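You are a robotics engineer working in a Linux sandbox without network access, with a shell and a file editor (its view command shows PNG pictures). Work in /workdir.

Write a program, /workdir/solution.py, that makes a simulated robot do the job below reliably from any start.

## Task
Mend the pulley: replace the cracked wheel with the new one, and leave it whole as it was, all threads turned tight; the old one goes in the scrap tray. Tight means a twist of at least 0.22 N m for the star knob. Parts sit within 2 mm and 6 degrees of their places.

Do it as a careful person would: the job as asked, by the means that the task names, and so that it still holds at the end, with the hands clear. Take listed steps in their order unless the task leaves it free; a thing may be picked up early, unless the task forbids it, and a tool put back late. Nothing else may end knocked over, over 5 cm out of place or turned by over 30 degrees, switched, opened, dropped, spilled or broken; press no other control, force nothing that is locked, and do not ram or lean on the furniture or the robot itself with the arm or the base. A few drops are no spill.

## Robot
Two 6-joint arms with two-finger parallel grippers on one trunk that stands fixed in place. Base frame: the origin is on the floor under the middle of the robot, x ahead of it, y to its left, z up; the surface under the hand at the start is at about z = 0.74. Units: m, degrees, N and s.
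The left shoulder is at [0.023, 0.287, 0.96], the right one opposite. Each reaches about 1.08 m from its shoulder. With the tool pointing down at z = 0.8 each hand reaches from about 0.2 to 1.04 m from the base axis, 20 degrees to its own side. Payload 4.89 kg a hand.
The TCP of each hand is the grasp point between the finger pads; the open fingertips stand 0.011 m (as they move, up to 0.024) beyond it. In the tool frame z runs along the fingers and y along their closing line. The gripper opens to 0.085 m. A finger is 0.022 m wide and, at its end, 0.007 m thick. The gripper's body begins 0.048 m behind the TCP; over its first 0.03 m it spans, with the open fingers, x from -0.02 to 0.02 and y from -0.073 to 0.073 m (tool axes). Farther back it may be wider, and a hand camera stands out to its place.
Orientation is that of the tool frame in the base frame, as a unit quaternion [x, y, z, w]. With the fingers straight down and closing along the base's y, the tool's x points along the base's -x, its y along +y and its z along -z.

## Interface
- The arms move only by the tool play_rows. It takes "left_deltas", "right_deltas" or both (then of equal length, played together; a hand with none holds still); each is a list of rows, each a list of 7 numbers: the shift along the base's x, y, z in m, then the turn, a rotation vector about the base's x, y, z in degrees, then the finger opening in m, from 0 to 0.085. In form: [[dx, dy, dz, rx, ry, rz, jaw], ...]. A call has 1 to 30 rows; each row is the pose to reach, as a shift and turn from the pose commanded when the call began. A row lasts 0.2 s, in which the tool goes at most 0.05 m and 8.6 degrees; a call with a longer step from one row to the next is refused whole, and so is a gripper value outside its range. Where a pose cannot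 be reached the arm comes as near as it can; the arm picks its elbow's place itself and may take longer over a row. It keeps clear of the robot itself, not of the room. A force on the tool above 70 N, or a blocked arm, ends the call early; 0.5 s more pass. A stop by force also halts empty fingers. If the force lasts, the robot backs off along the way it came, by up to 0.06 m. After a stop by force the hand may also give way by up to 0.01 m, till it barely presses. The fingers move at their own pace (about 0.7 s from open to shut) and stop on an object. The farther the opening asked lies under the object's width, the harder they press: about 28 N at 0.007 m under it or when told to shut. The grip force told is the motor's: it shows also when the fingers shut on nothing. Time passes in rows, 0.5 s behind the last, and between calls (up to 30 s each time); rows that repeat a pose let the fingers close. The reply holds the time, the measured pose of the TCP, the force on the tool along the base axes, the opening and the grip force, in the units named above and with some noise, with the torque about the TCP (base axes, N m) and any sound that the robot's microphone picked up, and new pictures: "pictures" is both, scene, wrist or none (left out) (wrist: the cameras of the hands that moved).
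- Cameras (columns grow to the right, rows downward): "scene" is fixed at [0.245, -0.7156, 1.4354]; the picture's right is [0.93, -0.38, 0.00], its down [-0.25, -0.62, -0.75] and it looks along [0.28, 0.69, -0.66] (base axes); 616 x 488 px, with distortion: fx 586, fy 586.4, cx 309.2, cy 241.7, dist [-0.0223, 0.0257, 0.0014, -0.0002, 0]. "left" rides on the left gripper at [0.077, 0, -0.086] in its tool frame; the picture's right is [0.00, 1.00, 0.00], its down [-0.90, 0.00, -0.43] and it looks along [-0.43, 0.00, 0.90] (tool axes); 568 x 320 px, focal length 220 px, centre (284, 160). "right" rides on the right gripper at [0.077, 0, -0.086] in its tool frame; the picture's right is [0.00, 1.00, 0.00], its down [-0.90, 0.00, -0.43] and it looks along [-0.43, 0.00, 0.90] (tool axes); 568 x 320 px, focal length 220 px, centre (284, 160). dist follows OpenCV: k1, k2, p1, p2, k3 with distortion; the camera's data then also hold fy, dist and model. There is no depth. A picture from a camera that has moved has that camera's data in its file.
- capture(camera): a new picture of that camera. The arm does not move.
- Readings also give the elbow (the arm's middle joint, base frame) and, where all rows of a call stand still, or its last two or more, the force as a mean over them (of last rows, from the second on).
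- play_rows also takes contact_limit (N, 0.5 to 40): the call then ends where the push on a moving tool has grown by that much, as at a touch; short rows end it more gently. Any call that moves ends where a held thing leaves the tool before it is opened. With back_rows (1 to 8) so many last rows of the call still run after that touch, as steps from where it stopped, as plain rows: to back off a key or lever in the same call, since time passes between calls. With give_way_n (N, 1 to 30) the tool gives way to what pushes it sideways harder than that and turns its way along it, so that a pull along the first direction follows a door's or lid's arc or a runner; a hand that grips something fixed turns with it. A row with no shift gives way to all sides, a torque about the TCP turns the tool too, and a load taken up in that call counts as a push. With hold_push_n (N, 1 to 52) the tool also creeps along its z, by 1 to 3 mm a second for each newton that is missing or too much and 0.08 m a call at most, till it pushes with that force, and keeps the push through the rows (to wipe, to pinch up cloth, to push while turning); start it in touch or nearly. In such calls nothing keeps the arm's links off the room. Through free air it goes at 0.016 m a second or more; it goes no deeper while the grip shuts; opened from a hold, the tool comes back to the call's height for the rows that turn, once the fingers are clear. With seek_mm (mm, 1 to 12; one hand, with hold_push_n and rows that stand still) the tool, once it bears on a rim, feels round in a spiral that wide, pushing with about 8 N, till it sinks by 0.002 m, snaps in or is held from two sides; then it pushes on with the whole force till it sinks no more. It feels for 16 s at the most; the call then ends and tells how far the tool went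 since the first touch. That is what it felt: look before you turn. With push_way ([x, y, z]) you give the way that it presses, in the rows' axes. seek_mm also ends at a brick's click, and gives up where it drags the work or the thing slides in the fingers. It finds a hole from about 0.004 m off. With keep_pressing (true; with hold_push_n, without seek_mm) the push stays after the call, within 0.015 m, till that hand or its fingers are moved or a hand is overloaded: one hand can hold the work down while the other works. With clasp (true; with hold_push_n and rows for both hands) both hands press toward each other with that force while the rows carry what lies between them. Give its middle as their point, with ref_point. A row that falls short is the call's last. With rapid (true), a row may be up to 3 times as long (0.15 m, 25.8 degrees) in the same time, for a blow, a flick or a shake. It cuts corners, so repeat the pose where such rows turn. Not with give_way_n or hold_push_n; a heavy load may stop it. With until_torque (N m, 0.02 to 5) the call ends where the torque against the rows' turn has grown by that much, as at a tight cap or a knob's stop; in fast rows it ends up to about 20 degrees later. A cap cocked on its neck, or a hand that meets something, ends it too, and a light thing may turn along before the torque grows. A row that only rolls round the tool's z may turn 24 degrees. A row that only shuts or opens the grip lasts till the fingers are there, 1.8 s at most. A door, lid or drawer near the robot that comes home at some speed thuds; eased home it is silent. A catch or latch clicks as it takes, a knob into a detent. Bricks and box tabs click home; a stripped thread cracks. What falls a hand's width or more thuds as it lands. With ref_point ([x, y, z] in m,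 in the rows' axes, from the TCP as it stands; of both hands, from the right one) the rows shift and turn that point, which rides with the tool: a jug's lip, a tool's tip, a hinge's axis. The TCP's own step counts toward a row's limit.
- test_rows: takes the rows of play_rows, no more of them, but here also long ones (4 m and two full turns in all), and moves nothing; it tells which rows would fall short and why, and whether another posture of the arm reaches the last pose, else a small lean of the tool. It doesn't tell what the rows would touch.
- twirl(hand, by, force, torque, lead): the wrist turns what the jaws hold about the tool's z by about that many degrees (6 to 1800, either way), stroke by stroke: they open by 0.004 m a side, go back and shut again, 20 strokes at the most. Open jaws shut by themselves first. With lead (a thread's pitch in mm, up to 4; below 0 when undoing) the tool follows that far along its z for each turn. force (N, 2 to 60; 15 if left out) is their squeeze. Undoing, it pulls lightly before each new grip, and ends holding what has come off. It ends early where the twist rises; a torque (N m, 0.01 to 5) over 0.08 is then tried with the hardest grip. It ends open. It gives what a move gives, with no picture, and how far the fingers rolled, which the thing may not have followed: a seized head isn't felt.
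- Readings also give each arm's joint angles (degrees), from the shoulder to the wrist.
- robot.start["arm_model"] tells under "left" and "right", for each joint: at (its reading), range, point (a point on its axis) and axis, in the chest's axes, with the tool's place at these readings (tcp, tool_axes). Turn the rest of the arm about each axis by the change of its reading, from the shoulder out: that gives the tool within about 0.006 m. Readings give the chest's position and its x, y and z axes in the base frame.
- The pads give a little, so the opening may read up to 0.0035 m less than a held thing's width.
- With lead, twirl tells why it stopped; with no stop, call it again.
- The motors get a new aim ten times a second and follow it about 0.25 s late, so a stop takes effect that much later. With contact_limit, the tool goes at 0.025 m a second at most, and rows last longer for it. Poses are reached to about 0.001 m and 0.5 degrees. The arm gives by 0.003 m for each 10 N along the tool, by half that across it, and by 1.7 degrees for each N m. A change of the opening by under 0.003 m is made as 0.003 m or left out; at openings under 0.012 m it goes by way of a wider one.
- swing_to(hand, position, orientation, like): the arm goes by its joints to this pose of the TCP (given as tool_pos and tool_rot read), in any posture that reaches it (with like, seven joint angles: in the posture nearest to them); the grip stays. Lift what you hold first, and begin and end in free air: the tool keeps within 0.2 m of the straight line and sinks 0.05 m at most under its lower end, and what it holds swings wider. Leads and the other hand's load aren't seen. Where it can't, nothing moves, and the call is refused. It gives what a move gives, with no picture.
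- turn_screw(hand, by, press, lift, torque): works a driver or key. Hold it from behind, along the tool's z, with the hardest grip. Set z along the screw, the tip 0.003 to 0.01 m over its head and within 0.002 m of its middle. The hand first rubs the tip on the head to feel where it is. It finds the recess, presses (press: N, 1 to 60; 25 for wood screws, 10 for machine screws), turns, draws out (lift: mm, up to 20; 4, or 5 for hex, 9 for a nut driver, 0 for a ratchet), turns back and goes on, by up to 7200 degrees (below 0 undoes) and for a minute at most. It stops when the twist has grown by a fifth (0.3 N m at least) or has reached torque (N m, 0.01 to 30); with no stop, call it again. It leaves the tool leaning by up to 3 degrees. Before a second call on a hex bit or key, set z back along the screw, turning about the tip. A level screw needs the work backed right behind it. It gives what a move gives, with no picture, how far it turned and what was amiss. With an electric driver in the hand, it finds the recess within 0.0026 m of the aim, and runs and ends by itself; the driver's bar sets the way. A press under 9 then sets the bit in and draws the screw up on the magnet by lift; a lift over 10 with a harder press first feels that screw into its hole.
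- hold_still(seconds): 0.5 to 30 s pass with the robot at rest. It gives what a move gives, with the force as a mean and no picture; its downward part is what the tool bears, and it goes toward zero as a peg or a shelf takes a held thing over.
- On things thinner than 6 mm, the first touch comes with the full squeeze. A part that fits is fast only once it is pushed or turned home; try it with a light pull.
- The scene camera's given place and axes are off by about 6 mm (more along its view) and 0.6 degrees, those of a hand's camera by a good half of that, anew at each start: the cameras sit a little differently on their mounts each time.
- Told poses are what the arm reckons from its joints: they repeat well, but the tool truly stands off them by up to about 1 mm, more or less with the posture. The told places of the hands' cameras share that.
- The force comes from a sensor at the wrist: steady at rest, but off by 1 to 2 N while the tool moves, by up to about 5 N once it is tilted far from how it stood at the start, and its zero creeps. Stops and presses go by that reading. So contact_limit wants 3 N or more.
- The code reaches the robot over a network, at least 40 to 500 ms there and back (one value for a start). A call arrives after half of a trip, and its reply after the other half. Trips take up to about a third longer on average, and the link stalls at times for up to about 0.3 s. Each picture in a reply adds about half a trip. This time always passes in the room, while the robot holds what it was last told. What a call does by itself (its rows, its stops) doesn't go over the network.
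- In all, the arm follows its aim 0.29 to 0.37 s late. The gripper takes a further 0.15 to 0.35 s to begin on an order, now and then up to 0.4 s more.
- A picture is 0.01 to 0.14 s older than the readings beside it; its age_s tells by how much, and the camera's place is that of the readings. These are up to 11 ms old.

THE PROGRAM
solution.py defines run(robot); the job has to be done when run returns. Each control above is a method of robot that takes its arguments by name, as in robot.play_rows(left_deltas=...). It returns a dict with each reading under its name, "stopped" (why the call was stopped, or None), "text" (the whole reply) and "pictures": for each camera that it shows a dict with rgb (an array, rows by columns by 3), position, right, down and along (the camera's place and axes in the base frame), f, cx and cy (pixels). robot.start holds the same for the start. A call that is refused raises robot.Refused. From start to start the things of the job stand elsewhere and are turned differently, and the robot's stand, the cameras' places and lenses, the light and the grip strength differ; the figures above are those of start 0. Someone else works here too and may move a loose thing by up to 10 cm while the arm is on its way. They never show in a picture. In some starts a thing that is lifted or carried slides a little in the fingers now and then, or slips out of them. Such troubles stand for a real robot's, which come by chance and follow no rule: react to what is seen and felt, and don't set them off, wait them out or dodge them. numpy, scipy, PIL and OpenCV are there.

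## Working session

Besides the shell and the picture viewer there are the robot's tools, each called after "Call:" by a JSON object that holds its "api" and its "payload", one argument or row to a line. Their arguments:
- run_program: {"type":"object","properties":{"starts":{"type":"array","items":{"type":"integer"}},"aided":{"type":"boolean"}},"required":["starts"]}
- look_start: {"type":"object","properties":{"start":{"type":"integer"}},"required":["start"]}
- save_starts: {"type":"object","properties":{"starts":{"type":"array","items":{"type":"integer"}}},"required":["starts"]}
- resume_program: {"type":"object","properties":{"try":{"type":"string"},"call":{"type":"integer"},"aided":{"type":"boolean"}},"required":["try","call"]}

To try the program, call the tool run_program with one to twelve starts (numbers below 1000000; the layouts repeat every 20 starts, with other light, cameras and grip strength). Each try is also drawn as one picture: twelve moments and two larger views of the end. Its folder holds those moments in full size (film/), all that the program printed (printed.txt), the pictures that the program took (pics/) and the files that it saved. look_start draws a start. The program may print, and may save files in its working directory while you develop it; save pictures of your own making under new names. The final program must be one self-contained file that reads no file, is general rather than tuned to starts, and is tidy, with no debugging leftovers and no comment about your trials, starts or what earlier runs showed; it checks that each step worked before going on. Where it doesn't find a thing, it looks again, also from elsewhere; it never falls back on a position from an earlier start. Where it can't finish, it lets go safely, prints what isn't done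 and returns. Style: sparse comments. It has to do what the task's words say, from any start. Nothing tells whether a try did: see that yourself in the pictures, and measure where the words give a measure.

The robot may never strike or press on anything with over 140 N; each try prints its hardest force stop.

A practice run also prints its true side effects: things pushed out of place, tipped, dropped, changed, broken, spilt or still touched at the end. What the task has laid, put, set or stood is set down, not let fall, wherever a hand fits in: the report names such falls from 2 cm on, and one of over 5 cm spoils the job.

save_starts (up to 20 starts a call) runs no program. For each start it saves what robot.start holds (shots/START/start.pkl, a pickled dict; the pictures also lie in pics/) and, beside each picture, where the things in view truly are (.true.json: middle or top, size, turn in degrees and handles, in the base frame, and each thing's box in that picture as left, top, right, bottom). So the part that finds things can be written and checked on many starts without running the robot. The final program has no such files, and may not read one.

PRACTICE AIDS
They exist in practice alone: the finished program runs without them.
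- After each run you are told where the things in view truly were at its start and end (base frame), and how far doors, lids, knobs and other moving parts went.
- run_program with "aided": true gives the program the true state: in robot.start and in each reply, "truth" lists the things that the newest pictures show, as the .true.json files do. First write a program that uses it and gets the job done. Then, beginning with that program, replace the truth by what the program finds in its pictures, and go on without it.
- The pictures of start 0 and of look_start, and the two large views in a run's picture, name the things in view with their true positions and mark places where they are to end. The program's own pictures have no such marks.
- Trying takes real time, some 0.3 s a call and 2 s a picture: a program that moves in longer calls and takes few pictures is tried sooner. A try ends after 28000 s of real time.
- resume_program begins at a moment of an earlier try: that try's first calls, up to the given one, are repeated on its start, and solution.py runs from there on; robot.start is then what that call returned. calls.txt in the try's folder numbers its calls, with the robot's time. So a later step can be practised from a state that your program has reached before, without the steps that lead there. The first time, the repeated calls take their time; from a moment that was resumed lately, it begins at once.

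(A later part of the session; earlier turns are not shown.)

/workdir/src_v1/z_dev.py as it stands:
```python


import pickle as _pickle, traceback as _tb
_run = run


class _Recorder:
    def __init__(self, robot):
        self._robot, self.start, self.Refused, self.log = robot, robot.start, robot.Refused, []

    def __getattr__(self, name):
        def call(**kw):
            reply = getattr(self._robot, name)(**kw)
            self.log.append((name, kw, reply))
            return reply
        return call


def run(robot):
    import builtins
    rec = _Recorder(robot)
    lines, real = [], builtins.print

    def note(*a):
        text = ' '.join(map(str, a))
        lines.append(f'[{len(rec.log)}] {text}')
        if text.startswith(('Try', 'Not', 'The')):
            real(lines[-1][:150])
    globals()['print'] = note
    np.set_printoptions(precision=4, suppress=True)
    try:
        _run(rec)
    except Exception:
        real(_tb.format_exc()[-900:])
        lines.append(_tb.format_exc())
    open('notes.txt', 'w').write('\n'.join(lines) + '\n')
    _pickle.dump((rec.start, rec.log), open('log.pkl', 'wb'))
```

```bash
cd /workdir; ls; cat build.sh; wc -l src/*; cat src/b_robot.py
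```

```text
ba.py
base.txt
build.sh
cm.py
col.py
cs.py
ds.py
fe.py
fv.py
g2.py
geo.py
lg.py
mont.py
pics
r2.sh
rep.py
runs
shots
slips.py
sol.py
solution.py
src
src_v1
start0
t1.py
t2.py
t3.py
t4.py
t5.py
t6.py
t7.py
tune.py
v
cd /workdir
cat src/a_vision.py src/b_robot.py src/c_job.py > sol.py
cp sol.py solution.py
if [ "$1" != final ]; then echo "_DROPS, _RATE = ${1:-0}, ${2:-0.2}" >> solution.py; cat src/z_dev.py >> solution.py; fi
python3 -c "import sol"
  448 src/a_vision.py
  160 src/b_robot.py
  539 src/c_job.py
   50 src/z_dev.py
 1197 total


# --------------------------------------------------------------------- hands

OPEN = 0.085
WRIST_HEIGHT = 0.242
SHOULDER_OFFSET = 0.11
ARM_LENGTH = 0.805


class GiveUp(Exception):
    pass


class Setback(Exception):
    """A step went wrong in a way that another go may mend."""


class Astray(Setback):
    """A part has to be looked for round this place and put right."""

    def __init__(self, words, part, place):
        super().__init__(words)
        self.part, self.place = part, place


def pointing(yaw, pitch=0.0):
    """At yaw 0 the fingers close along y and the camera is on the near side; pitch raises the camera."""
    return Rot.from_euler('ZY', (yaw, pitch), degrees=True) * DOWN


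class Hand:
    def __init__(self, robot, side):
        self.robot, self.side = robot, side
        self.sign = 1 if side == 'left' else -1
        start = robot.start
        self.shoulder = (np.array(start['chest position'])
                         + np.array(start['arm_model'][side]['point'][0]) @ np.array(start['chest axes']))
        self.mount = np.zeros(6)
        self.part = self.held = self.width = None
        self.read(start)
        self.aim_where_it_is(self.yaw_by_joints())
        self.jaw = min(self.opening, OPEN)

    def read(self, reply):
        self.tool = Pose(np.array(reply[self.side + '_tool_pos']), Rot.from_quat(reply[self.side + '_tool_rot']))
        self.opening = reply[self.side + '_opening']
        self.twist = reply[self.side + '_wrist_torque'][2]
        self.joints = reply[self.side + '_joint angles']
        self.stopped = reply.get('stopped') or ''

    def yaw_by_joints(self):
        return self.sign * (self.joints[6] - self.joints[0])

    def aim_where_it_is(self, rough_yaw):
        yaw, self.pitch, _ = (self.tool.R * DOWN.inv()).as_euler('ZYX', degrees=True)
        self.aim, self.yaw = self.tool, rough_yaw + wrap(yaw - rough_yaw)

    def within_reach(self, p):
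        """The nearest place at p's height that the tool gets to, pointing down."""
        way = (p - self.shoulder) * (1, 1, 0)
        rise = p[2] + WRIST_HEIGHT - self.shoulder[2]
        farthest = SHOULDER_OFFSET + np.sqrt(ARM_LENGTH ** 2 - rise ** 2)
        distance = np.linalg.norm(way)
        return p + way * (np.clip(distance, 0.28, farthest) / distance - 1)

    def reaches(self, p):
        return np.allclose(self.within_reach(p), p)

    def play(self, rows, **options):
        rows = [[*map(float, row), float(self.jaw)] for row in rows]
        try:
            self.read(self.robot.play_rows(**{self.side + '_deltas': rows}, **options))
        except self.robot.Refused as refusal:
            raise Setback(f'a move was refused: {refusal}') from None

    def move(self, p=None, yaw=None, pitch=None, jaw=None, step=0.045, spin=8.0, **options):
        """Go straight to the pose; gives False where something stopped the hand."""
        start = np.r_[self.aim.p, self.yaw, self.pitch]
        goal = np.r_[self.aim.p if p is None else p, self.yaw if yaw is None else yaw,
                     self.pitch if pitch is None else pitch]
        self.jaw = self.jaw if jaw is None else min(jaw, OPEN)
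        count = max(np.linalg.norm((goal - start)[:3]) / step, np.linalg.norm((goal - start)[3:]) / spin, 1)
        way = np.linspace(start, goal, int(np.ceil(count)) + 1)[1:]
        for first in range(0, len(way), 20):
            leg = way[first:first + 20]
            self.play([[*(at[:3] - self.aim.p), *(pointing(*at[3:]) * self.aim.R.inv()).as_rotvec(degrees=True)]
                       for at in (*leg, leg[-1])], **options)
            self.yaw, self.pitch = leg[-1, 3:]
            self.aim = Pose(leg[-1, :3], pointing(self.yaw, self.pitch))
            if self.stopped or np.linalg.norm(self.tool.p - self.aim.p) > 0.0012:
                self.aim_where_it_is(self.yaw)
            self.check_grip()
            if self.stopped:
                return False
        return True

    def go(self, p, yaw=None, pitch=None, jaw=None, wary=False):
        """Move through free air, and check that the hand got there."""
        pace = dict(step=0.005, contact_limit=8) if wary else dict(step=0.02 if self.part else 0.045)
        for _ in range(3):
            if not self.move(p, yaw, pitch, jaw, **pace):
                raise Setback(f'the {self.side} hand was stopped: {self.stopped}')
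            if np.linalg.norm(self.tool.p - p) < 0.0012:
                return
        if np.linalg.norm(self.tool.p - p) > 0.004:
            raise Setback(f'the {self.side} hand fell short of its goal')

    def at_height(self, z):
        return np.r_[self.aim.p[:2], z]

    def ease_to(self, z, force=5):
        """Go gently down or up to z; gives False where the hand met something on the way."""
        return self.move(self.at_height(z), step=0.005, contact_limit=force)

    def seek(self):
        self.play([[0] * 6] * 3, hold_push_n=6, seek_mm=3)
        self.aim_where_it_is(self.yaw)
        self.check_grip()

    def twirl(self, by, **options):
        self.part = None
        try:
            self.read(self.robot.twirl(hand=self.side, by=by, force=15, **options))
        except self.robot.Refused as refusal:
            raise Setback(f'turning was refused: {refusal}') from None
        self.aim_where_it_is(self.yaw_by_joints())
        self.jaw = min(self.opening, OPEN)

    def grip(self, part, pose, width, tolerance=0.004):
        before = max(self.jaw, width + 0.014)
        self.move(jaw=0)
        if abs(self.opening - width) > tolerance:
            self.move(jaw=before)
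            raise Setback(f'the fingers missed the {part.name}')
        self.part, self.held, self.width = part, self.tool.inv() * pose, self.opening
        self.held.p[1] -= self.held(UP * part.waist_z)[1]

    def check_grip(self):
        if self.part and ('left the tool' in self.stopped or self.opening < self.width - 0.008):
            slip = Astray(f'the {self.part.name} slipped out of the fingers', self.part, self.load.p)
            self.release()
            raise slip

    def release(self):
        self.part = None
        self.move(jaw=self.width + 0.014)

    @property
    def load(self):
        return self.tool * self.held

    def hang(self):
        """How far the fingers and what they hold reach below the TCP."""
        return max(0.024, self.tool.p[2] - self.load(self.part.body)[:, 2].min()) if self.part else 0.024

    def look(self):
        view = View(self.robot.capture(camera=self.side)['pictures'][self.side], self.mount)
        hide_fingers(view, self.tool, self.opening)
        return view
```

```bash
cd /workdir; cat src/c_job.py
```

```text
# ----------------------------------------------------------------------- job

TABLE_Z = 0.74
WORK_AREA = np.array([0.68, 0.03, TABLE_Z])
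ATTEMPTS = 10
CLEAR = 0.097
THREAD_PITCH = 1.25
THREAD_START = 0.074
TIGHT = 0.30


class Job:
    def __init__(self, robot):
        self.left, self.right = Hand(robot, 'left'), Hand(robot, 'right')
        self.hand = self.left
        self.table = TABLE_Z
        self.board = self.stack = self.yard = None
        self.last_seen = {}
        self.bad_yaws = []
        self.steps = [
            ('find the pulley', self.find_pulley),
            *((f'take off the {part.name}', self.remove, part) for part in (KNOB, COVER, SPACER)),
            ('put the cracked wheel in the scrap tray', self.scrap_old_wheel),
            *((f'fit the {part.name}', self.fit_part, part) for part in (NEW_WHEEL, SPACER, COVER, KNOB)),
            ('tighten the star knob', self.tighten),
            ('move the hands clear', self.stand_aside)]

    # -- getting about

    def on_table(self, p, height=0.0):
        return np.r_[p[:2], self.table + height]

    def travel(self, p, yaw, pitch=0, jaw=None):
        """Go there at a height that clears the pulley, and keep back from the leaflet behind it."""
        hand = self.hand
        clear = self.table + CLEAR + hand.hang()
        start = hand.aim.p
        first, second = max(start[2], clear), max(p[2], clear)
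        limit = self.board.p[0] if self.board else np.inf
        x = min(start[0], p[0], limit + 0.04)
        if abs(p[1] - start[1]) > 0.2:
            x = min(x, limit - (0.1 if abs(second - first) > 0.1 else 0))
        if first > start[2] + 0.003:
            hand.go(hand.at_height(first))
        if x < start[0] - 0.03:
            hand.go((x, start[1], first))
        if x < p[0] - 0.03:
            hand.go((x, p[1], second), yaw, pitch, jaw)
        hand.go((p[0], p[1], second), yaw, pitch, jaw, wary=p[0] > limit + 0.07)
        if second > p[2] + 0.001:
            hand.go(p, wary=True)

    def look_from(self, p, height, yaw=0):
        p = self.on_table(p, height)
        if self.board:
            p[0] = min(p[0], self.board.p[0] + 0.04)
        self.travel(self.hand.within_reach(p), yaw, jaw=OPEN)
        return self.hand.look()

    def views_from_afar(self, height=0.32):
        for p in ((0.62, 0.05), (0.68, -0.12), (0.68, 0.28), (0.45, 0.25), (0.45, -0.2), (0.78, 0.08)):
            yield self.look_from(p, height)

    def stand_aside(self):
        self.travel(np.array([0.55, 0.56 * self.hand.sign, self.table + 0.50]), 0)

    def use(self, hand):
        if hand is not self.hand:
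            self.stand_aside()
            self.hand = hand
        if not hand.mount.any():
            views = self.survey_screws()
            for search in (0.018, 0.008, 0.002):
                _, hand.mount, agreed = adjust(views, self.board, hand.mount, 0.00005, search)
            print('screws', agreed, hand.mount)

    def hand_for(self, p):
        over = self.on_table(p, CLEAR + 0.035)
        return min((self.left, self.right), key=lambda hand: np.linalg.norm(hand.within_reach(over) - over).round(4))

    # -- the pulley

    def board_in(self, view):
        best, best_score = None, 0.25
        for guess in candidates(view, BOARD, WORK_AREA, 0.45):
            pose, quality = fit_lying(view, BOARD, guess)
            if quality < 0.45 or share_around(view, BOARD, pose, 'table') < 0.7:
                continue
            for way in (pose, pose * pose_at(0, -0.075, 0, 180)):
                cover = view.silhouette((way * pose_at(0, 0, COVER.seat_z))(PLATE)) * (1 - view.hidden)
                score = (cover * view.mask['blue']).sum() / max(cover.sum(), 1)
                if score > best_score:
                    best, best_score = way, score
        return best

    def survey_screws(self):
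        """Pictures of the board from several sides, for the place of the camera on its mount."""
        return [self.look_from(self.board((x, y, 0)), height, self.board.yaw + yaw)
                for x, y, height, yaw in ((-0.02, -0.04, 0.19, 0), (0.01, -0.04, 0.14, 0), (0, -0.02, 0.16, 60),
                                          (0, -0.08, 0.15, 90), (0, -0.05, 0.16, -60), (0, 0.02, 0.15, -90))]

    def find_pulley(self):
        self.hand = self.right
        self.stand_aside()
        self.hand = hand = self.left
        self.board, hand.mount = None, np.zeros(6)
        for view in self.views_from_afar():
            self.board = self.board_in(view)
            if self.board is None:
                continue
            views = self.survey_screws()
            for count, search in ((1, 0.018), (2, 0.010), (4, 0.008), (6, 0.005), (6, 0.002)):
                self.board, hand.mount, agreed = adjust(views[:count], self.board, hand.mount, 0.001, search)
            print('screws', agreed, self.board.p, self.board.yaw, hand.mount)
            if agreed >= 10:
                self.table += self.feel_stack() - (KNOB.seat_z + KNOB.height)
                self.board.p[2], self.stack = self.table, KNOB.seat_z + KNOB.height
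                for search in (0.008, 0.002):
                    self.board, hand.mount, agreed = adjust(views, self.board, hand.mount, 0.00005, search)
                print('screws', agreed, self.board.p, self.board.yaw, hand.mount)
                return
            self.board, hand.mount = None, np.zeros(6)
        raise GiveUp('the pulley was not found')

    def feel_stack(self):
        """The height of what is on the axle, felt with a finger on either side of it."""
        if self.stack is None:
            self.use(self.left)
            hand, tip = self.hand, tip_length(0.016)
            self.travel(self.board((0, 0, CLEAR + tip + 0.003)), self.board.yaw + 90, jaw=0.016)
            hand.ease_to(self.table + 0.020 + tip, force=4)
            self.stack = hand.tool.p[2] - tip - self.table
            print('stack', round(self.stack * 1000, 1))
        return self.stack

    def is_on_axle(self, part):
        return self.feel_stack() > part.seat_z + 0.003

    def is_seated(self, part):
        if abs(self.feel_stack() - part.seat_z - part.height) > 0.002:
            return False
        if part is COVER:
            seat = self.board * pose_at(0, 0, COVER.seat_z)
            pose, quality = fit_lying(self.look_from(self.board((0, -0.02, 0)), 0.15, self.board.yaw), COVER, seat)
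            print('   cover', ((pose.p - seat.p) * 1000).round(1), round(wrap(pose.yaw - seat.yaw), 1), round(quality, 2))
            return quality > 0.5 and abs(wrap(pose.yaw - seat.yaw)) < 5
        return True

    def yaw_at_axle(self, part):
        return self.board.yaw + (90 if part in (OLD_WHEEL, NEW_WHEEL) else 0)

    def reach_for_axle(self, part, foot):
        self.travel(self.board((0, 0, CLEAR + 0.027)), self.yaw_at_axle(part), jaw=part.width + 0.018)
        if not self.hand.ease_to(self.table + foot + part.grip_z):
            raise Setback(f'the fingers met something beside the {part.name}')

    def lift_off(self):
        hand, part = self.hand, self.hand.part
        if not hand.ease_to(self.table + CLEAR + hand.hang(), force=12):
            hand.release()
            raise Setback(f'the {part.name} stuck')

    def take_off(self, part):
        hand = self.hand
        foot, self.stack = self.feel_stack() - part.height, None
        self.reach_for_axle(part, foot)
        if part is KNOB:
            for _ in range(8):
                hand.twirl(-1800, lead=-THREAD_PITCH)
                if 'come off' in hand.stopped:
                    break
            else:
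                raise Setback('the star knob did not come off')
            foot = hand.tool.p[2] - part.grip_z - self.table
        hand.grip(part, self.board * pose_at(0, 0, foot), part.width)
        self.lift_off()

    def check_load(self):
        hand, part = self.hand, self.hand.part
        pose, quality = fit([hand.look()], part, hand.load, shift=(6, 1, 0.01), tilt=(0.01, 0.01, 10),
                            frame=hand.tool.R, reaches=(14, 8, 4, 2, 2))
        print('   in hand', part.name, (hand.tool.R.inv().apply(pose.p - hand.load.p) * 1000).round(1), round(wrap(pose.yaw - hand.load.yaw), 1), round(quality, 2), round((hand.opening - hand.width) * 1000, 1))
        turned = part is COVER and abs(wrap(pose.yaw - hand.load.yaw)) > 2
        if turned or np.linalg.norm(pose.p - hand.load.p) > 0.003:
            raise Setback(f'the {part.name} slid in the fingers')

    def put_on(self):
        hand, part, self.stack = self.hand, self.hand.part, None
        yaw = hand.yaw + wrap(self.board.yaw - hand.load.yaw) if part is COVER else self.yaw_at_axle(part)
        offset = pointing(yaw).apply(hand.held.p)
        self.travel(self.board((0, 0, CLEAR)) - offset, yaw)
        if part is not KNOB:
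            self.check_load()
        rest = self.table + (THREAD_START if part is KNOB else part.seat_z) - offset[2]
        for _ in range(3):
            hand.ease_to(rest - 0.003)
            print('   above seat', round((hand.tool.p[2] - rest) * 1000, 1), hand.stopped[-50:])
            if hand.tool.p[2] > rest + 0.002:
                hand.seek()
                print('   seek', round((hand.tool.p[2] - rest) * 1000, 1), hand.stopped[-90:])
            if hand.tool.p[2] < rest + 0.002:
                return self.screw_down() if part is KNOB else hand.release()
        self.lift_off()
        raise Setback(f'the {part.name} did not go down on the axle')

    def screw_down(self):
        for _ in range(6):
            self.hand.twirl(1800, lead=THREAD_PITCH, torque=0.4)
            print('   twirl', self.hand.stopped[-70:], self.hand.tool.p, self.hand.yaw)
            if 'torque' in self.hand.stopped:
                return
        raise Setback('the star knob did not get tight')

    # -- loose things

    def sightings(self, view, part, centre, half, least, ground='table'):
        """Where the part is seen lying flat on that ground, the best first."""
        found = []
        for guess in candidates(view, part, centre, half):
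            pose, quality = fit_lying(view, part, guess)
            around = share_around(view, part, pose, ground)
            print('   see', part.name, pose.p.round(4), round(pose.yaw), round(quality, 2), round(around, 2))
            if quality >= least and around > 0.55:
                found.append((quality + around, pose))
        return [pose for _, pose in sorted(found, key=lambda entry: -entry[0])]

    def hints(self, part):
        if part in self.last_seen:
            yield self.last_seen[part].p
        for view in self.views_from_afar():
            for pose in self.sightings(view, part, self.on_table(WORK_AREA), 0.42, 0.35 if part is TRAY else 0.5):
                yield pose.p

    def find_tray(self):
        for hint in self.hints(TRAY):
            for pose in self.sightings(self.look_from(hint - (0.01, 0, 0), 0.19), TRAY, hint, 0.13, 0.4):
                self.last_seen[TRAY] = pose
                return pose
        raise GiveUp('the scrap tray was not found')

    def approach(self, part, hint):
        """Bring the open fingers over the part, if it lies flat near the hint, and give its pose."""
        hand = self.hand
        for _ in range(2):
            view = self.look_from(hint - (0.01, 0, 0), 0.13)
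            found = self.sightings(view, part, self.on_table(hint), 0.13, 0.6)
            if not found:
                break
            pose = self.last_seen[part] = found[0]
            if not hand.reaches(self.on_table(pose.p, CLEAR + 0.035)):
                break
            yaw = self.grip_yaw(view, part, pose, part.width)
            self.travel(pose.p + UP * (part.grip_z + 0.035), yaw, jaw=part.width + 0.02)
            pose, quality = fit_lying(hand.look(), part, pose)
            print('   near', part.name, pose.p.round(4), round(pose.yaw, 1), round(quality, 2), 'yaw', hand.yaw)
            if quality > 0.7:
                return pose
            hint = found[0].p
        return None

    def take(self, part, pose, z, width, slack):
        """Lower the fingers round the part and shut them; a way that fails is avoided the next time."""
        hand = self.hand
        self.bad_yaws.append(hand.yaw)
        if not hand.ease_to(z):
            if hand.tool.p[2] > z + slack:
                raise Setback(f'the fingers met something beside the {part.name}')
            hand.go(hand.at_height(hand.tool.p[2] + 0.001 + tip_length(width) - tip_length(hand.jaw)))
        hand.grip(part, pose, width, 0.003 + slack / 2)
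        self.bad_yaws.clear()

    def pick_up(self, part):
        for hint in islice(self.hints(part), 4):
            if pose := self.approach(part, hint):
                self.hand.go(np.r_[pose.p[:2], self.hand.aim.p[2]])
                return self.take(part, pose, pose.p[2] + part.grip_z, part.width, 0.002)
        raise Astray(f'the {part.name} is not lying ready', part, self.last_seen.get(part, self.board).p)

    def obstacle_heights(self, points):
        x, y, _ = self.board.inv()(points).T
        heights = np.where((np.abs(x) < 0.052) & (np.abs(y + 0.0375) < 0.1), BOARD.height, 0)
        for at, radius, top in (*FITTINGS, (0, 0.029, self.stack or 0)):
            heights = np.maximum(heights, top * (np.hypot(x, y - at) < radius + 0.002))
        if TRAY in self.last_seen:
            x, y, _ = self.last_seen[TRAY].inv()(points).T
            wall = np.abs(np.maximum(np.abs(x) - 0.053, np.abs(y) - 0.063)) < 0.004
            heights = np.maximum(heights, TRAY.height * wall)
        return heights

    def grip_yaw(self, view, part, pose, width):
        """The way of closing that suits how the part lies and leaves the fingers the most room."""
        if part is COVER and pose.tilt > 90:
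            yaw = wrap(pose.yaw - 90)
            return yaw if abs(yaw) < 135 else wrap(yaw + 180)
        if part is COVER and pose.tilt < 3 and not self.bad_yaws:
            return wrap(2 * pose.yaw) / 2
        waist = pose(UP * part.waist_z)
        fingers = np.array([[x, side * (width / 2 + y), np.interp(y, (0.020, 0.026, 0.045), (0, 0.035, 0.055))]
                            for x in np.linspace(-0.013, 0.013, 7) for y in np.arange(0.006, 0.046, 0.004)
                            for side in (-1, 1)])

        def crowding(yaw):
            points = waist + turn(yaw).apply(fingers) - UP * min(part.waist_z - 0.002, 0.007)
            uv = view.project(points[fingers[:, 2] < 0.03] * (1, 1, 0) + UP * self.table)[None]
            clutter = 1 - sample(view.mask['table'] + view.mask[part.shade], uv).clip(0, 1).mean()
            blocked = np.mean(self.obstacle_heights(points) > points[:, 2] - self.table)
            askew = abs(turn(yaw).apply((0, 1, 0)) @ pose.axis)
            failed = sum(np.cos(np.radians(yaw - bad)) ** 16 for bad in self.bad_yaws)
            return clutter + 50 * blocked + 2 * askew + failed + abs(yaw) / 2000

        return min(range(-90, 91, 10), key=crowding)

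    def free_place(self, room, wish, height):
        """The place nearest to wish, in front of the pulley, where the table is clear for this outline."""
        hand, step = self.hand, 0.004
        yaw = self.yaw_for_laying()
        shape = footprint(room, step, 0.012, 0.18)
        for back in (-0.025, 0.055, 0.135):
            self.travel(hand.within_reach(np.r_[wish[0] - back, wish[1], self.table + height]), yaw)
            view = hand.look()
            places = grid(wish, self.table, 0.32, step)
            uv = view.project(places)
            taken = (sample(view.mask['table'], uv) < 0.5) | ~view.shows(uv)
            fits = cv2.filter2D(taken.astype(np.float32), -1, shape, borderType=cv2.BORDER_REPLICATE) < 2.5
            places = places[fits & (places[..., 0] < self.board.p[0] - 0.07)]
            for place in sorted(places, key=lambda p: np.linalg.norm((p - wish)[:2])):
                if hand.reaches(place + UP * (CLEAR + 0.035)):
                    return place
        raise GiveUp('there is no room on the table')

    def yaw_for_laying(self):
        hand = self.hand
        return hand.yaw + wrap(self.board.yaw - hand.load.yaw) if hand.part is COVER and hand.load.tilt < 30 else 0

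    def choose_place(self, part):
        room = turn(self.board.yaw).apply(np.r_[part.outline, ring(part.width / 2 / MM + 16, 0)])
        wish = self.board.p + (-0.115, {KNOB: -0.08, COVER: 0.04, SPACER: 0.11}.get(part, -0.15), 0)
        return self.free_place(room, wish, 0.14)

    def set_down(self, place, yaw, pitch=0):
        """Lower the held part till it rests at that place, and let go."""
        hand, part = self.hand, self.hand.part
        load = Pose(np.zeros(3), pointing(yaw, pitch)) * hand.held
        p = place - np.r_[load.p[:2], load(part.body)[:, 2].min()]
        self.travel(p + UP * (self.table + CLEAR - place[2]), yaw, pitch)
        hand.ease_to(p[2] - 0.012)
        print('   set down', part.name, place.round(3), round((hand.tool.p[2] - p[2]) * 1000, 1))
        if hand.tool.p[2] > p[2] + 0.016:
            raise Setback(f'the {part.name} met something on its way down')
        self.last_seen[part] = pose_at(*hand.load.p[:2], place[2], hand.load.yaw)
        hand.release()

    # -- parts that fell

    def could_lie_at(self, views, part, pose):
        """Away from the pulley, only a patch with bare table round it is no print or shadow."""
        return (-0.25 < pose.p[0] - self.board.p[0] < 0.07
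                or np.mean([share_around(view, part, pose, 'table') for view in views]) > 0.55)

    def fallen_hints(self, part, place):
        def patches(views):
            for view in views:
                view.hide(self.board(IDLER))
                found = candidates(view, part, self.on_table(place), 0.40, fallen=True)
                yield from [pose.p for pose in found if self.could_lie_at([view], part, pose)][:2]

        yield from patches(self.look_from(place + (x, 0, 0), 0.17, yaw) for x, yaw in ((0, 0), (-0.06, 90)))
        yield self.board.p
        yield from patches(self.views_from_afar(0.24))

    def is_round_axle(self, part, pose):
        return np.linalg.norm((pose(UP * part.waist_z) - self.board.p)[:2]) < 0.004

    def search(self, part, place):
        """The pose of a part that may lie anywhere and any way up, and a view of it."""
        tried = []
        for hint in self.fallen_hints(part, place):
            for _ in range(2):
                if any(np.linalg.norm(hint - other) < 0.015 for other in tried):
                    break
                tried.append(hint)
                views = [self.look_from(hint - turn(yaw).apply((0.04, 0, 0)), 0.13, yaw) for yaw in (80, -80, 0)]
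                for view in views:
                    view.hide(self.board(IDLER))
                pose, quality = fit_fallen(views, part, hint)
                print('   fallen', part.name, hint.round(3), pose(UP * part.waist_z).round(4), pose.axis.round(2), round(pose.yaw), round(quality, 2))
                if not self.could_lie_at(views, part, pose):
                    break
                if quality > (0.25 if self.is_round_axle(part, pose) else 0.45):
                    return pose, views[-1]
                hint = self.on_table(pose.p)
        raise GiveUp(f'the {part.name} was not found')

    def put_right(self, part, pose, view):
        """Take up a part that lies badly and set it down on the open table, turned toward upright."""
        width = 0.059 if part is COVER and pose.tilt > 90 else part.width
        waist = pose(UP * part.waist_z)
        yaw = self.grip_yaw(view, part, pose, width)
        self.use(self.hand_for(waist))
        hand = self.hand
        in_yard = self.yard is not None and np.linalg.norm((waist - self.yard)[:2]) < 0.04
        if not in_yard:
            room = np.array([[x, y, 0] for x in (-0.04, 0.04) for y in (-0.13, 0.13)])
            self.yard = self.free_place(room, np.r_[self.board.p[0] - 0.22, 0.16, self.table], 0.26)
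        elif part is not COVER:
            yaw = 90 if pose.tilt > 160 else yaw % 180

        # The left hand tips from side to side; reaching across, its wrist would come too near the table.
        pitches = (-35, np.interp(self.yard[1], (0, 0.1), (52, 68))) if hand is self.left else (0, 0)
        across, _, up = turn(yaw).inv().apply(pose.axis)
        righting = 180 if pose.tilt > 150 else -np.degrees(np.arctan2(across, up))
        first = np.clip(-righting, *pitches) if in_yard and abs(yaw - 90) < 30 else 0
        second = np.clip(first + righting, *pitches) if first or abs(righting) < 120 else 0
        print('   put right', round(yaw), round(righting), first, second, self.yard.round(3))

        along = pointing(yaw, first).apply(UP)
        p = waist - along * (tip_length(width) - 0.008)
        p[2] = max(p[2], self.table + 0.002 - along[2] * tip_length(width) + 0.011 * np.hypot(*along[:2]))
        self.travel(self.on_table(p, CLEAR + 0.027), yaw, first, width + 0.022)
        self.take(part, pose, p[2], width, 0.010)
        self.stack = None
        self.lift_off()
        self.set_down(self.yard, 90 if hand is self.left else 0, second)

    def recover(self, part, place):
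        """Make sure that the part is back on the axle or lies upright where the left hand gets at it."""
        for _ in range(ATTEMPTS):
            pose, view = self.search(part, place)
            if self.is_round_axle(part, pose) and (self.is_seated(part) or part is KNOB and self.is_on_axle(part)):
                return
            if pose.tilt < 12 and pose.p[2] < self.table + 0.003 and self.hand_for(pose.p) is self.left:
                self.use(self.left)
                if self.approach(part, pose.p):
                    return
            self.put_right(part, pose, view)
            place = self.last_seen[part].p
        raise GiveUp(f'the {part.name} could not be set upright')

    # -- the steps

    def remove(self, part):
        if self.is_on_axle(part):
            place = self.choose_place(part)
            self.take_off(part)
            self.set_down(place, self.yaw_for_laying())

    def scrap_old_wheel(self):
        tray = self.find_tray()
        carrier = self.hand_for(tray.p)
        if carrier is self.left and self.is_on_axle(OLD_WHEEL):
            self.take_off(OLD_WHEEL)
        else:
            self.remove(OLD_WHEEL)
            self.use(carrier)
            tray = self.find_tray()
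            self.pick_up(OLD_WHEEL)
        yaw = wrap(2 * tray.yaw) / 2
        self.travel(tray.p + UP * (CLEAR + OLD_WHEEL.grip_z), yaw)
        pose, quality = fit_lying(self.hand.look(), TRAY, tray)
        print('   tray', ((pose.p - tray.p) * 1000).round(1), round(wrap(pose.yaw - tray.yaw)), round(quality, 2))
        if quality < 0.3 or np.linalg.norm(pose.p - tray.p) > 0.008:
            raise Setback('the scrap tray is no longer where it was')
        self.set_down(tray.p + UP * TRAY_FLOOR, yaw)
        view = self.look_from(tray.p, 0.15)
        if not self.sightings(view, OLD_WHEEL, tray.p + UP * TRAY_FLOOR, 0.03, 0.6, ground='red'):
            raise Astray('the cracked wheel is not lying in the scrap tray', OLD_WHEEL, tray.p)

    def fit_part(self, part):
        if not self.is_seated(part):
            self.remove(part)
            self.use(self.left)
            self.pick_up(part)
            self.put_on()
            if not self.is_seated(part):
                raise Setback(f'the {part.name} does not sit where it belongs')

    def tighten(self):
        hand = self.hand
        self.reach_for_axle(KNOB, KNOB.seat_z)
        idle = hand.twist
        hand.grip(KNOB, self.board * pose_at(0, 0, KNOB.seat_z), KNOB.width)
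        for _ in range(4):
            hand.move(yaw=hand.yaw - 12, spin=1, until_torque=max(TIGHT + 0.05 - (idle - hand.twist), 0.08))
            tight = idle - hand.twist > TIGHT
            print('   tight', idle, hand.twist, hand.stopped[-40:], hand.yaw)
            if tight:
                break
        hand.release()
        if not tight:
            self.screw_down()
            raise Setback('the star knob was not tight yet')

    def empty_hand(self):
        if self.hand.part:
            self.set_down(self.choose_place(self.hand.part), self.yaw_for_laying())

    def persist(self, step, *arguments):
        astray = None
        for _ in range(ATTEMPTS):
            try:
                self.empty_hand()
                if astray:
                    self.recover(astray.part, astray.place)
                    astray = None
                return step(*arguments)
            except Setback as setback:
                print(f'Trying again: {setback}')
                self.stack = None
                if isinstance(setback, Astray):
                    astray = setback
        raise GiveUp('too many tries went wrong')

    def work(self):
        while self.steps:
            self.persist(*self.steps[0][1:])
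            del self.steps[0]

    def break_off(self):
        """Lay down what the hand still holds, on a free place if there is one, and move it away."""
        with suppress(Setback, GiveUp):
            self.empty_hand()
        with suppress(Setback):
            if self.hand.part:
                self.hand.ease_to(self.table)
                self.hand.release()
        with suppress(Setback):
            self.stand_aside()


def run(robot):
    job = Job(robot)
    try:
        job.work()
        print('The pulley is mended and the cracked wheel is in the scrap tray.')
    except GiveUp as reason:
        job.break_off()
        print(f'Not finished, as {reason}. Still to do: ' + '; '.join(step[0] for step in job.steps) + '.')
```

```bash
cd /workdir; cat src/z_dev.py; cat lg.py; cat t7.py; ls runs | tail -30
```

```text
import pickle as _pickle, traceback as _tb
_run = run


class _Recorder:
    def __init__(self, robot):
        self._robot, self.start, self.Refused, self.log = robot, robot.start, robot.Refused, []
        self.drops, self.rng = 0, np.random.default_rng(int(robot.start['pictures']['left']['rgb'].sum()))

    def __getattr__(self, name):
        def call(**kw):
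            key = next((k for k in kw if k.endswith('deltas')), None)
            if key and _DROPS and self.drops < _DROPS and kw[key][-1][6] == 0 and len(kw[key]) > 3 and len(kw) == 1 \
                    and self.rng.random() < _RATE:
                self.drops += 1
                k = int(self.rng.integers(1, len(kw[key])))
                rows = kw[key][:k] + [kw[key][k - 1][:6] + [0.085]] * 2
                first = self._robot.play_rows(**{key: rows[:30]})
                self.log.append((name, {key: rows}, first))
                reply = self._robot.play_rows(**{key: [[0] * 7] * 2})
                self.log.append((name, {key: [[0] * 7] * 2}, reply))
                print('Try drop')
                return dict(reply, stopped='the held thing left the tool')
            reply = getattr(self._robot, name)(**kw)
            self.log.append((name, kw, reply))
            return reply
        return call


def run(robot):
    import builtins
    rec = _Recorder(robot)
    lines, real = [], builtins.print

    def note(*a):
        text = ' '.join(map(str, a))
        lines.append(f'[{len(rec.log)}] {text}')
        if text.startswith(('Not', 'The')) or text.startswith('Try') and not (_DROPS and ('slipped' in text or 'drop' in text)):
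            real(lines[-1][:120])
    globals()['print'] = note
    np.set_printoptions(precision=4, suppress=True)
    try:
        _run(rec)
    except Exception:
        real(_tb.format_exc()[-900:])
        lines.append(_tb.format_exc())
    open('notes.txt', 'w').write('\n'.join(lines) + '\n')
    _pickle.dump((rec.start, rec.log), open('log.pkl', 'wb'))
import sys,pickle,numpy as np
def load(run):
    return pickle.load(open(f'runs/{run}/log.pkl','rb'))
def show(run,a,b,text=False):
    start,log=load(run)
    for i in range(a,min(b+1,len(log)+1)):
        name,kw,r=log[i-1]
        if name=='capture':
            print(i,'capture',kw['camera'],[(t['name'],t.get('centre'),t.get('yaw'),t.get('tilt')) for t in r.get('truth',[]) if t['name'] not in('scrap','leaflet')] if text else ''); continue
        side='right' if 'right_deltas' in kw or kw.get('hand')=='right' else 'left'
        rows=kw.get(side+'_deltas'); opt={k:v for k,v in kw.items() if 'deltas' not in k and k!='hand'}
        print(i,side[0],round(r['time']),name[:5],(len(rows),np.round(rows[-1],3).tolist()) if rows else '',opt or '','->',r[side+'_tool_pos'],'o',r[side+'_opening'],'g',r[side+'_grasp_force'],'F',r[side+'_contact_force'],(r['stopped'] or '')[:110])
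        if text=='full': print('    ',r['text'][:600])
if __name__=='__main__':
    show(sys.argv[1],int(sys.argv[2]),int(sys.argv[3]),sys.argv[4] if len(sys.argv)>4 else False)
from lg import *
import glob,collections,re
S=collections.Counter(); T=[]
for d in sorted(glob.glob('runs/019*')+glob.glob('runs/02*')):
    st,log=load(d[5:])
    for i,(name,kw,r) in enumerate(log,1):
        if name=='capture': continue
        for k in r:
            if 'sound' in k: S[(name,str(r[k])[:60])]+=1
        if 'until_torque' in kw:
            a=log[i-2][2]; T.append((a['left_wrist_torque'][2],r['left_wrist_torque'][2],round(r['left_joint angles'][6]-a['left_joint angles'][6],1)))
            last=r['text']; tw=[x[2]['text'] for x in log if x[0]=='twirl'][-1]
print(S); print(T); print(last[:400]); print(tw[:700])
021_start7
021_start9
022_start1
022_start10
022_start11
022_start12
022_start13
022_start15
022_start4
022_start8
023_start1
023_start12
023_start16
023_start17
023_start18
023_start19
023_start2
023_start6
024_start100
024_start101
024_start102
024_start103
024_start104
024_start105
024_start106
024_start107
024_start108
024_start109
024_start110
024_start111
```

```bash
cd /workdir; sed -n 1,140p src/a_vision.py
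```

```text
"""Replace the cracked wheel of the pulley and put the old one in the scrap tray."""
from contextlib import suppress
from dataclasses import dataclass, field
from itertools import islice

import cv2
import numpy as np
from scipy.ndimage import binary_fill_holes
from scipy.optimize import least_squares
from scipy.spatial.transform import Rotation as Rot

MM = 0.001
UP = np.array([0.0, 0.0, 1.0])
DOWN = Rot.from_quat([0, 1, 0, 0])


def turn(yaw):
    return Rot.from_euler('z', yaw, degrees=True)


def wrap(angle):
    return (angle + 180) % 360 - 180


@dataclass
class Pose:
    p: np.ndarray
    R: Rot = field(default_factory=Rot.identity)

    def __call__(self, points):
        return self.R.apply(points) + self.p

    def __mul__(self, other):
        return Pose(self(other.p), self.R * other.R)

    def inv(self):
        return Pose(-self.R.inv().apply(self.p), self.R.inv())

    @property
    def axis(self):
        return self.R.apply(UP)

    @property
    def tilt(self):
        return np.degrees(np.arccos(np.clip(self.axis[2], -1, 1)))

    @property
    def yaw(self):
        x = self.R.apply([1, 0, 0])
        return np.degrees(np.arctan2(x[1], x[0]))


def pose_at(x, y, z, yaw=0.0):
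    return Pose(np.array([x, y, z], float), turn(yaw))


# ---------------------------------------------------------------- the things

def ring(radius, z, x=0.0, y=0.0, lobes=0.0):
    a = np.radians(np.arange(0, 360, 7.5))
    r = radius + lobes * np.cos(6 * a)
    return np.c_[x + r * np.cos(a), y + r * np.sin(a), np.full(len(a), z)] * MM


def disc(radius, foot, top, **shape):
    return np.vstack([ring(radius, foot, **shape), ring(radius, top, **shape)])


@dataclass(eq=False)
class Part:
    """Its frame has the origin in the foot of the bore and z along the bore. The outline is the edge
    that shows when it lies flat; the pieces are convex and make up its body, which has the shade."""
    name: str
    colour: str
    outline: np.ndarray
    height: float
    yaws: range = range(1)
    shade: str = ''
    pieces: tuple = ()
    width: float = 0.0
    waist_z: float = 0.0
    grip_z: float = 0.0
    seat_z: float = 0.0
    resting_tilts: tuple = (0, 90, 180)

    @property
    def body(self):
        return np.vstack(self.pieces)


WHEEL = dict(outline=disc(28.3, 0, 13.5), height=0.016, pieces=(disc(28, 0.5, 15),),
             width=0.056, waist_z=0.008, grip_z=0.0220, seat_z=0.026)
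NEW_WHEEL = Part('new wheel', 'white', shade='ivory', **WHEEL)
OLD_WHEEL = Part('cracked wheel', 'olive', shade='olive', **WHEEL)
SPACER = Part('spacer', 'brass', disc(11.1, 0.3, 6.5), 0.008, shade='brass', pieces=(disc(10.4, 0.5, 7.5),),
              width=0.022, waist_z=0.004, grip_z=0.0252, seat_z=0.042)
PLATE = np.vstack([disc(29.4, 0.3, 3.5), disc(13.7, 0.3, 3.5, y=-56)])
COVER = Part('cover', 'blue', np.vstack([PLATE, ring(13.5, 16)]), 0.016, range(0, 360, 15),
             shade='blue', pieces=(PLATE, disc(14, 0, 16)),
             width=0.028, waist_z=0.010, grip_z=0.0312, seat_z=0.0503)
KNOB = Part('star knob', 'dark', disc(15.8, 15.5, 16.5, lobes=2.8), 0.021, range(0, 60, 20),
            shade='black', pieces=(disc(8.5, 0, 21), disc(15.6, 8, 18, lobes=2.6)),
            width=0.036, waist_z=0.0133, grip_z=0.0255, seat_z=0.0663, resting_tilts=(0, 40, 90, 180))
TRAY = Part('scrap tray', 'red', np.vstack([disc(11, 4, 26, x=x, y=y) for x in (-43.5, 43.5) for y in (-54, 54)]),
            0.030, range(0, 180, 10))
TRAY_FLOOR = 0.004

# The board's frame has its origin on the table under the axle; the pin lies along -y.
BOARD = Part('pulley board', 'wood',
             np.array([[x, y, z] for x in (-0.05, 0.05) for y in (0.060, -0.135) for z in (0, 0.01)]), 0.010,
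             range(0, 180, 10))
SCREWS = np.array([[x, y, 0.010] for x in (-0.04, 0.04) for y in (0.050, -0.125)])
IDLER = disc(19, 10, 47, y=-102)
STUD_TOP = 0.0776
FITTINGS = np.array([(0, 4, 78), (0, 29, 23), (-30, 20, 23), (-56, 12, 57), (-78, 8, 40), (-102, 17, 47)]) * MM


# ------------------------------------------------------------------ pictures

def ramp(value, zero, one):
    return np.clip((value - zero) / (one - zero), 0, 1)


def sample(image, uv, how=cv2.INTER_LINEAR):
    uv = uv.astype(np.float32)
    return cv2.remap(image, uv[..., 0], uv[..., 1], how, borderMode=cv2.BORDER_REPLICATE)


class View:
    """A picture with its camera, and soft masks of the colours that matter."""

    def __init__(self, picture, mount=np.zeros(6)):
        axes = np.array([picture['right'], picture['down'], picture['along']]).T
        self.told = Pose(np.array(picture['position'], float), Rot.from_matrix(axes))
        self.camera = self.mounted(mount)
        self.focal = np.array([picture['f'], picture.get('fy', picture['f'])])
        self.centre = np.array([picture['cx'], picture['cy']])
        self.k = np.array(picture.get('dist', [0, 0]))[:2]
        self.rgb = picture['rgb'].astype(np.float32)
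        self.size = np.array(self.rgb.shape[1::-1])
```

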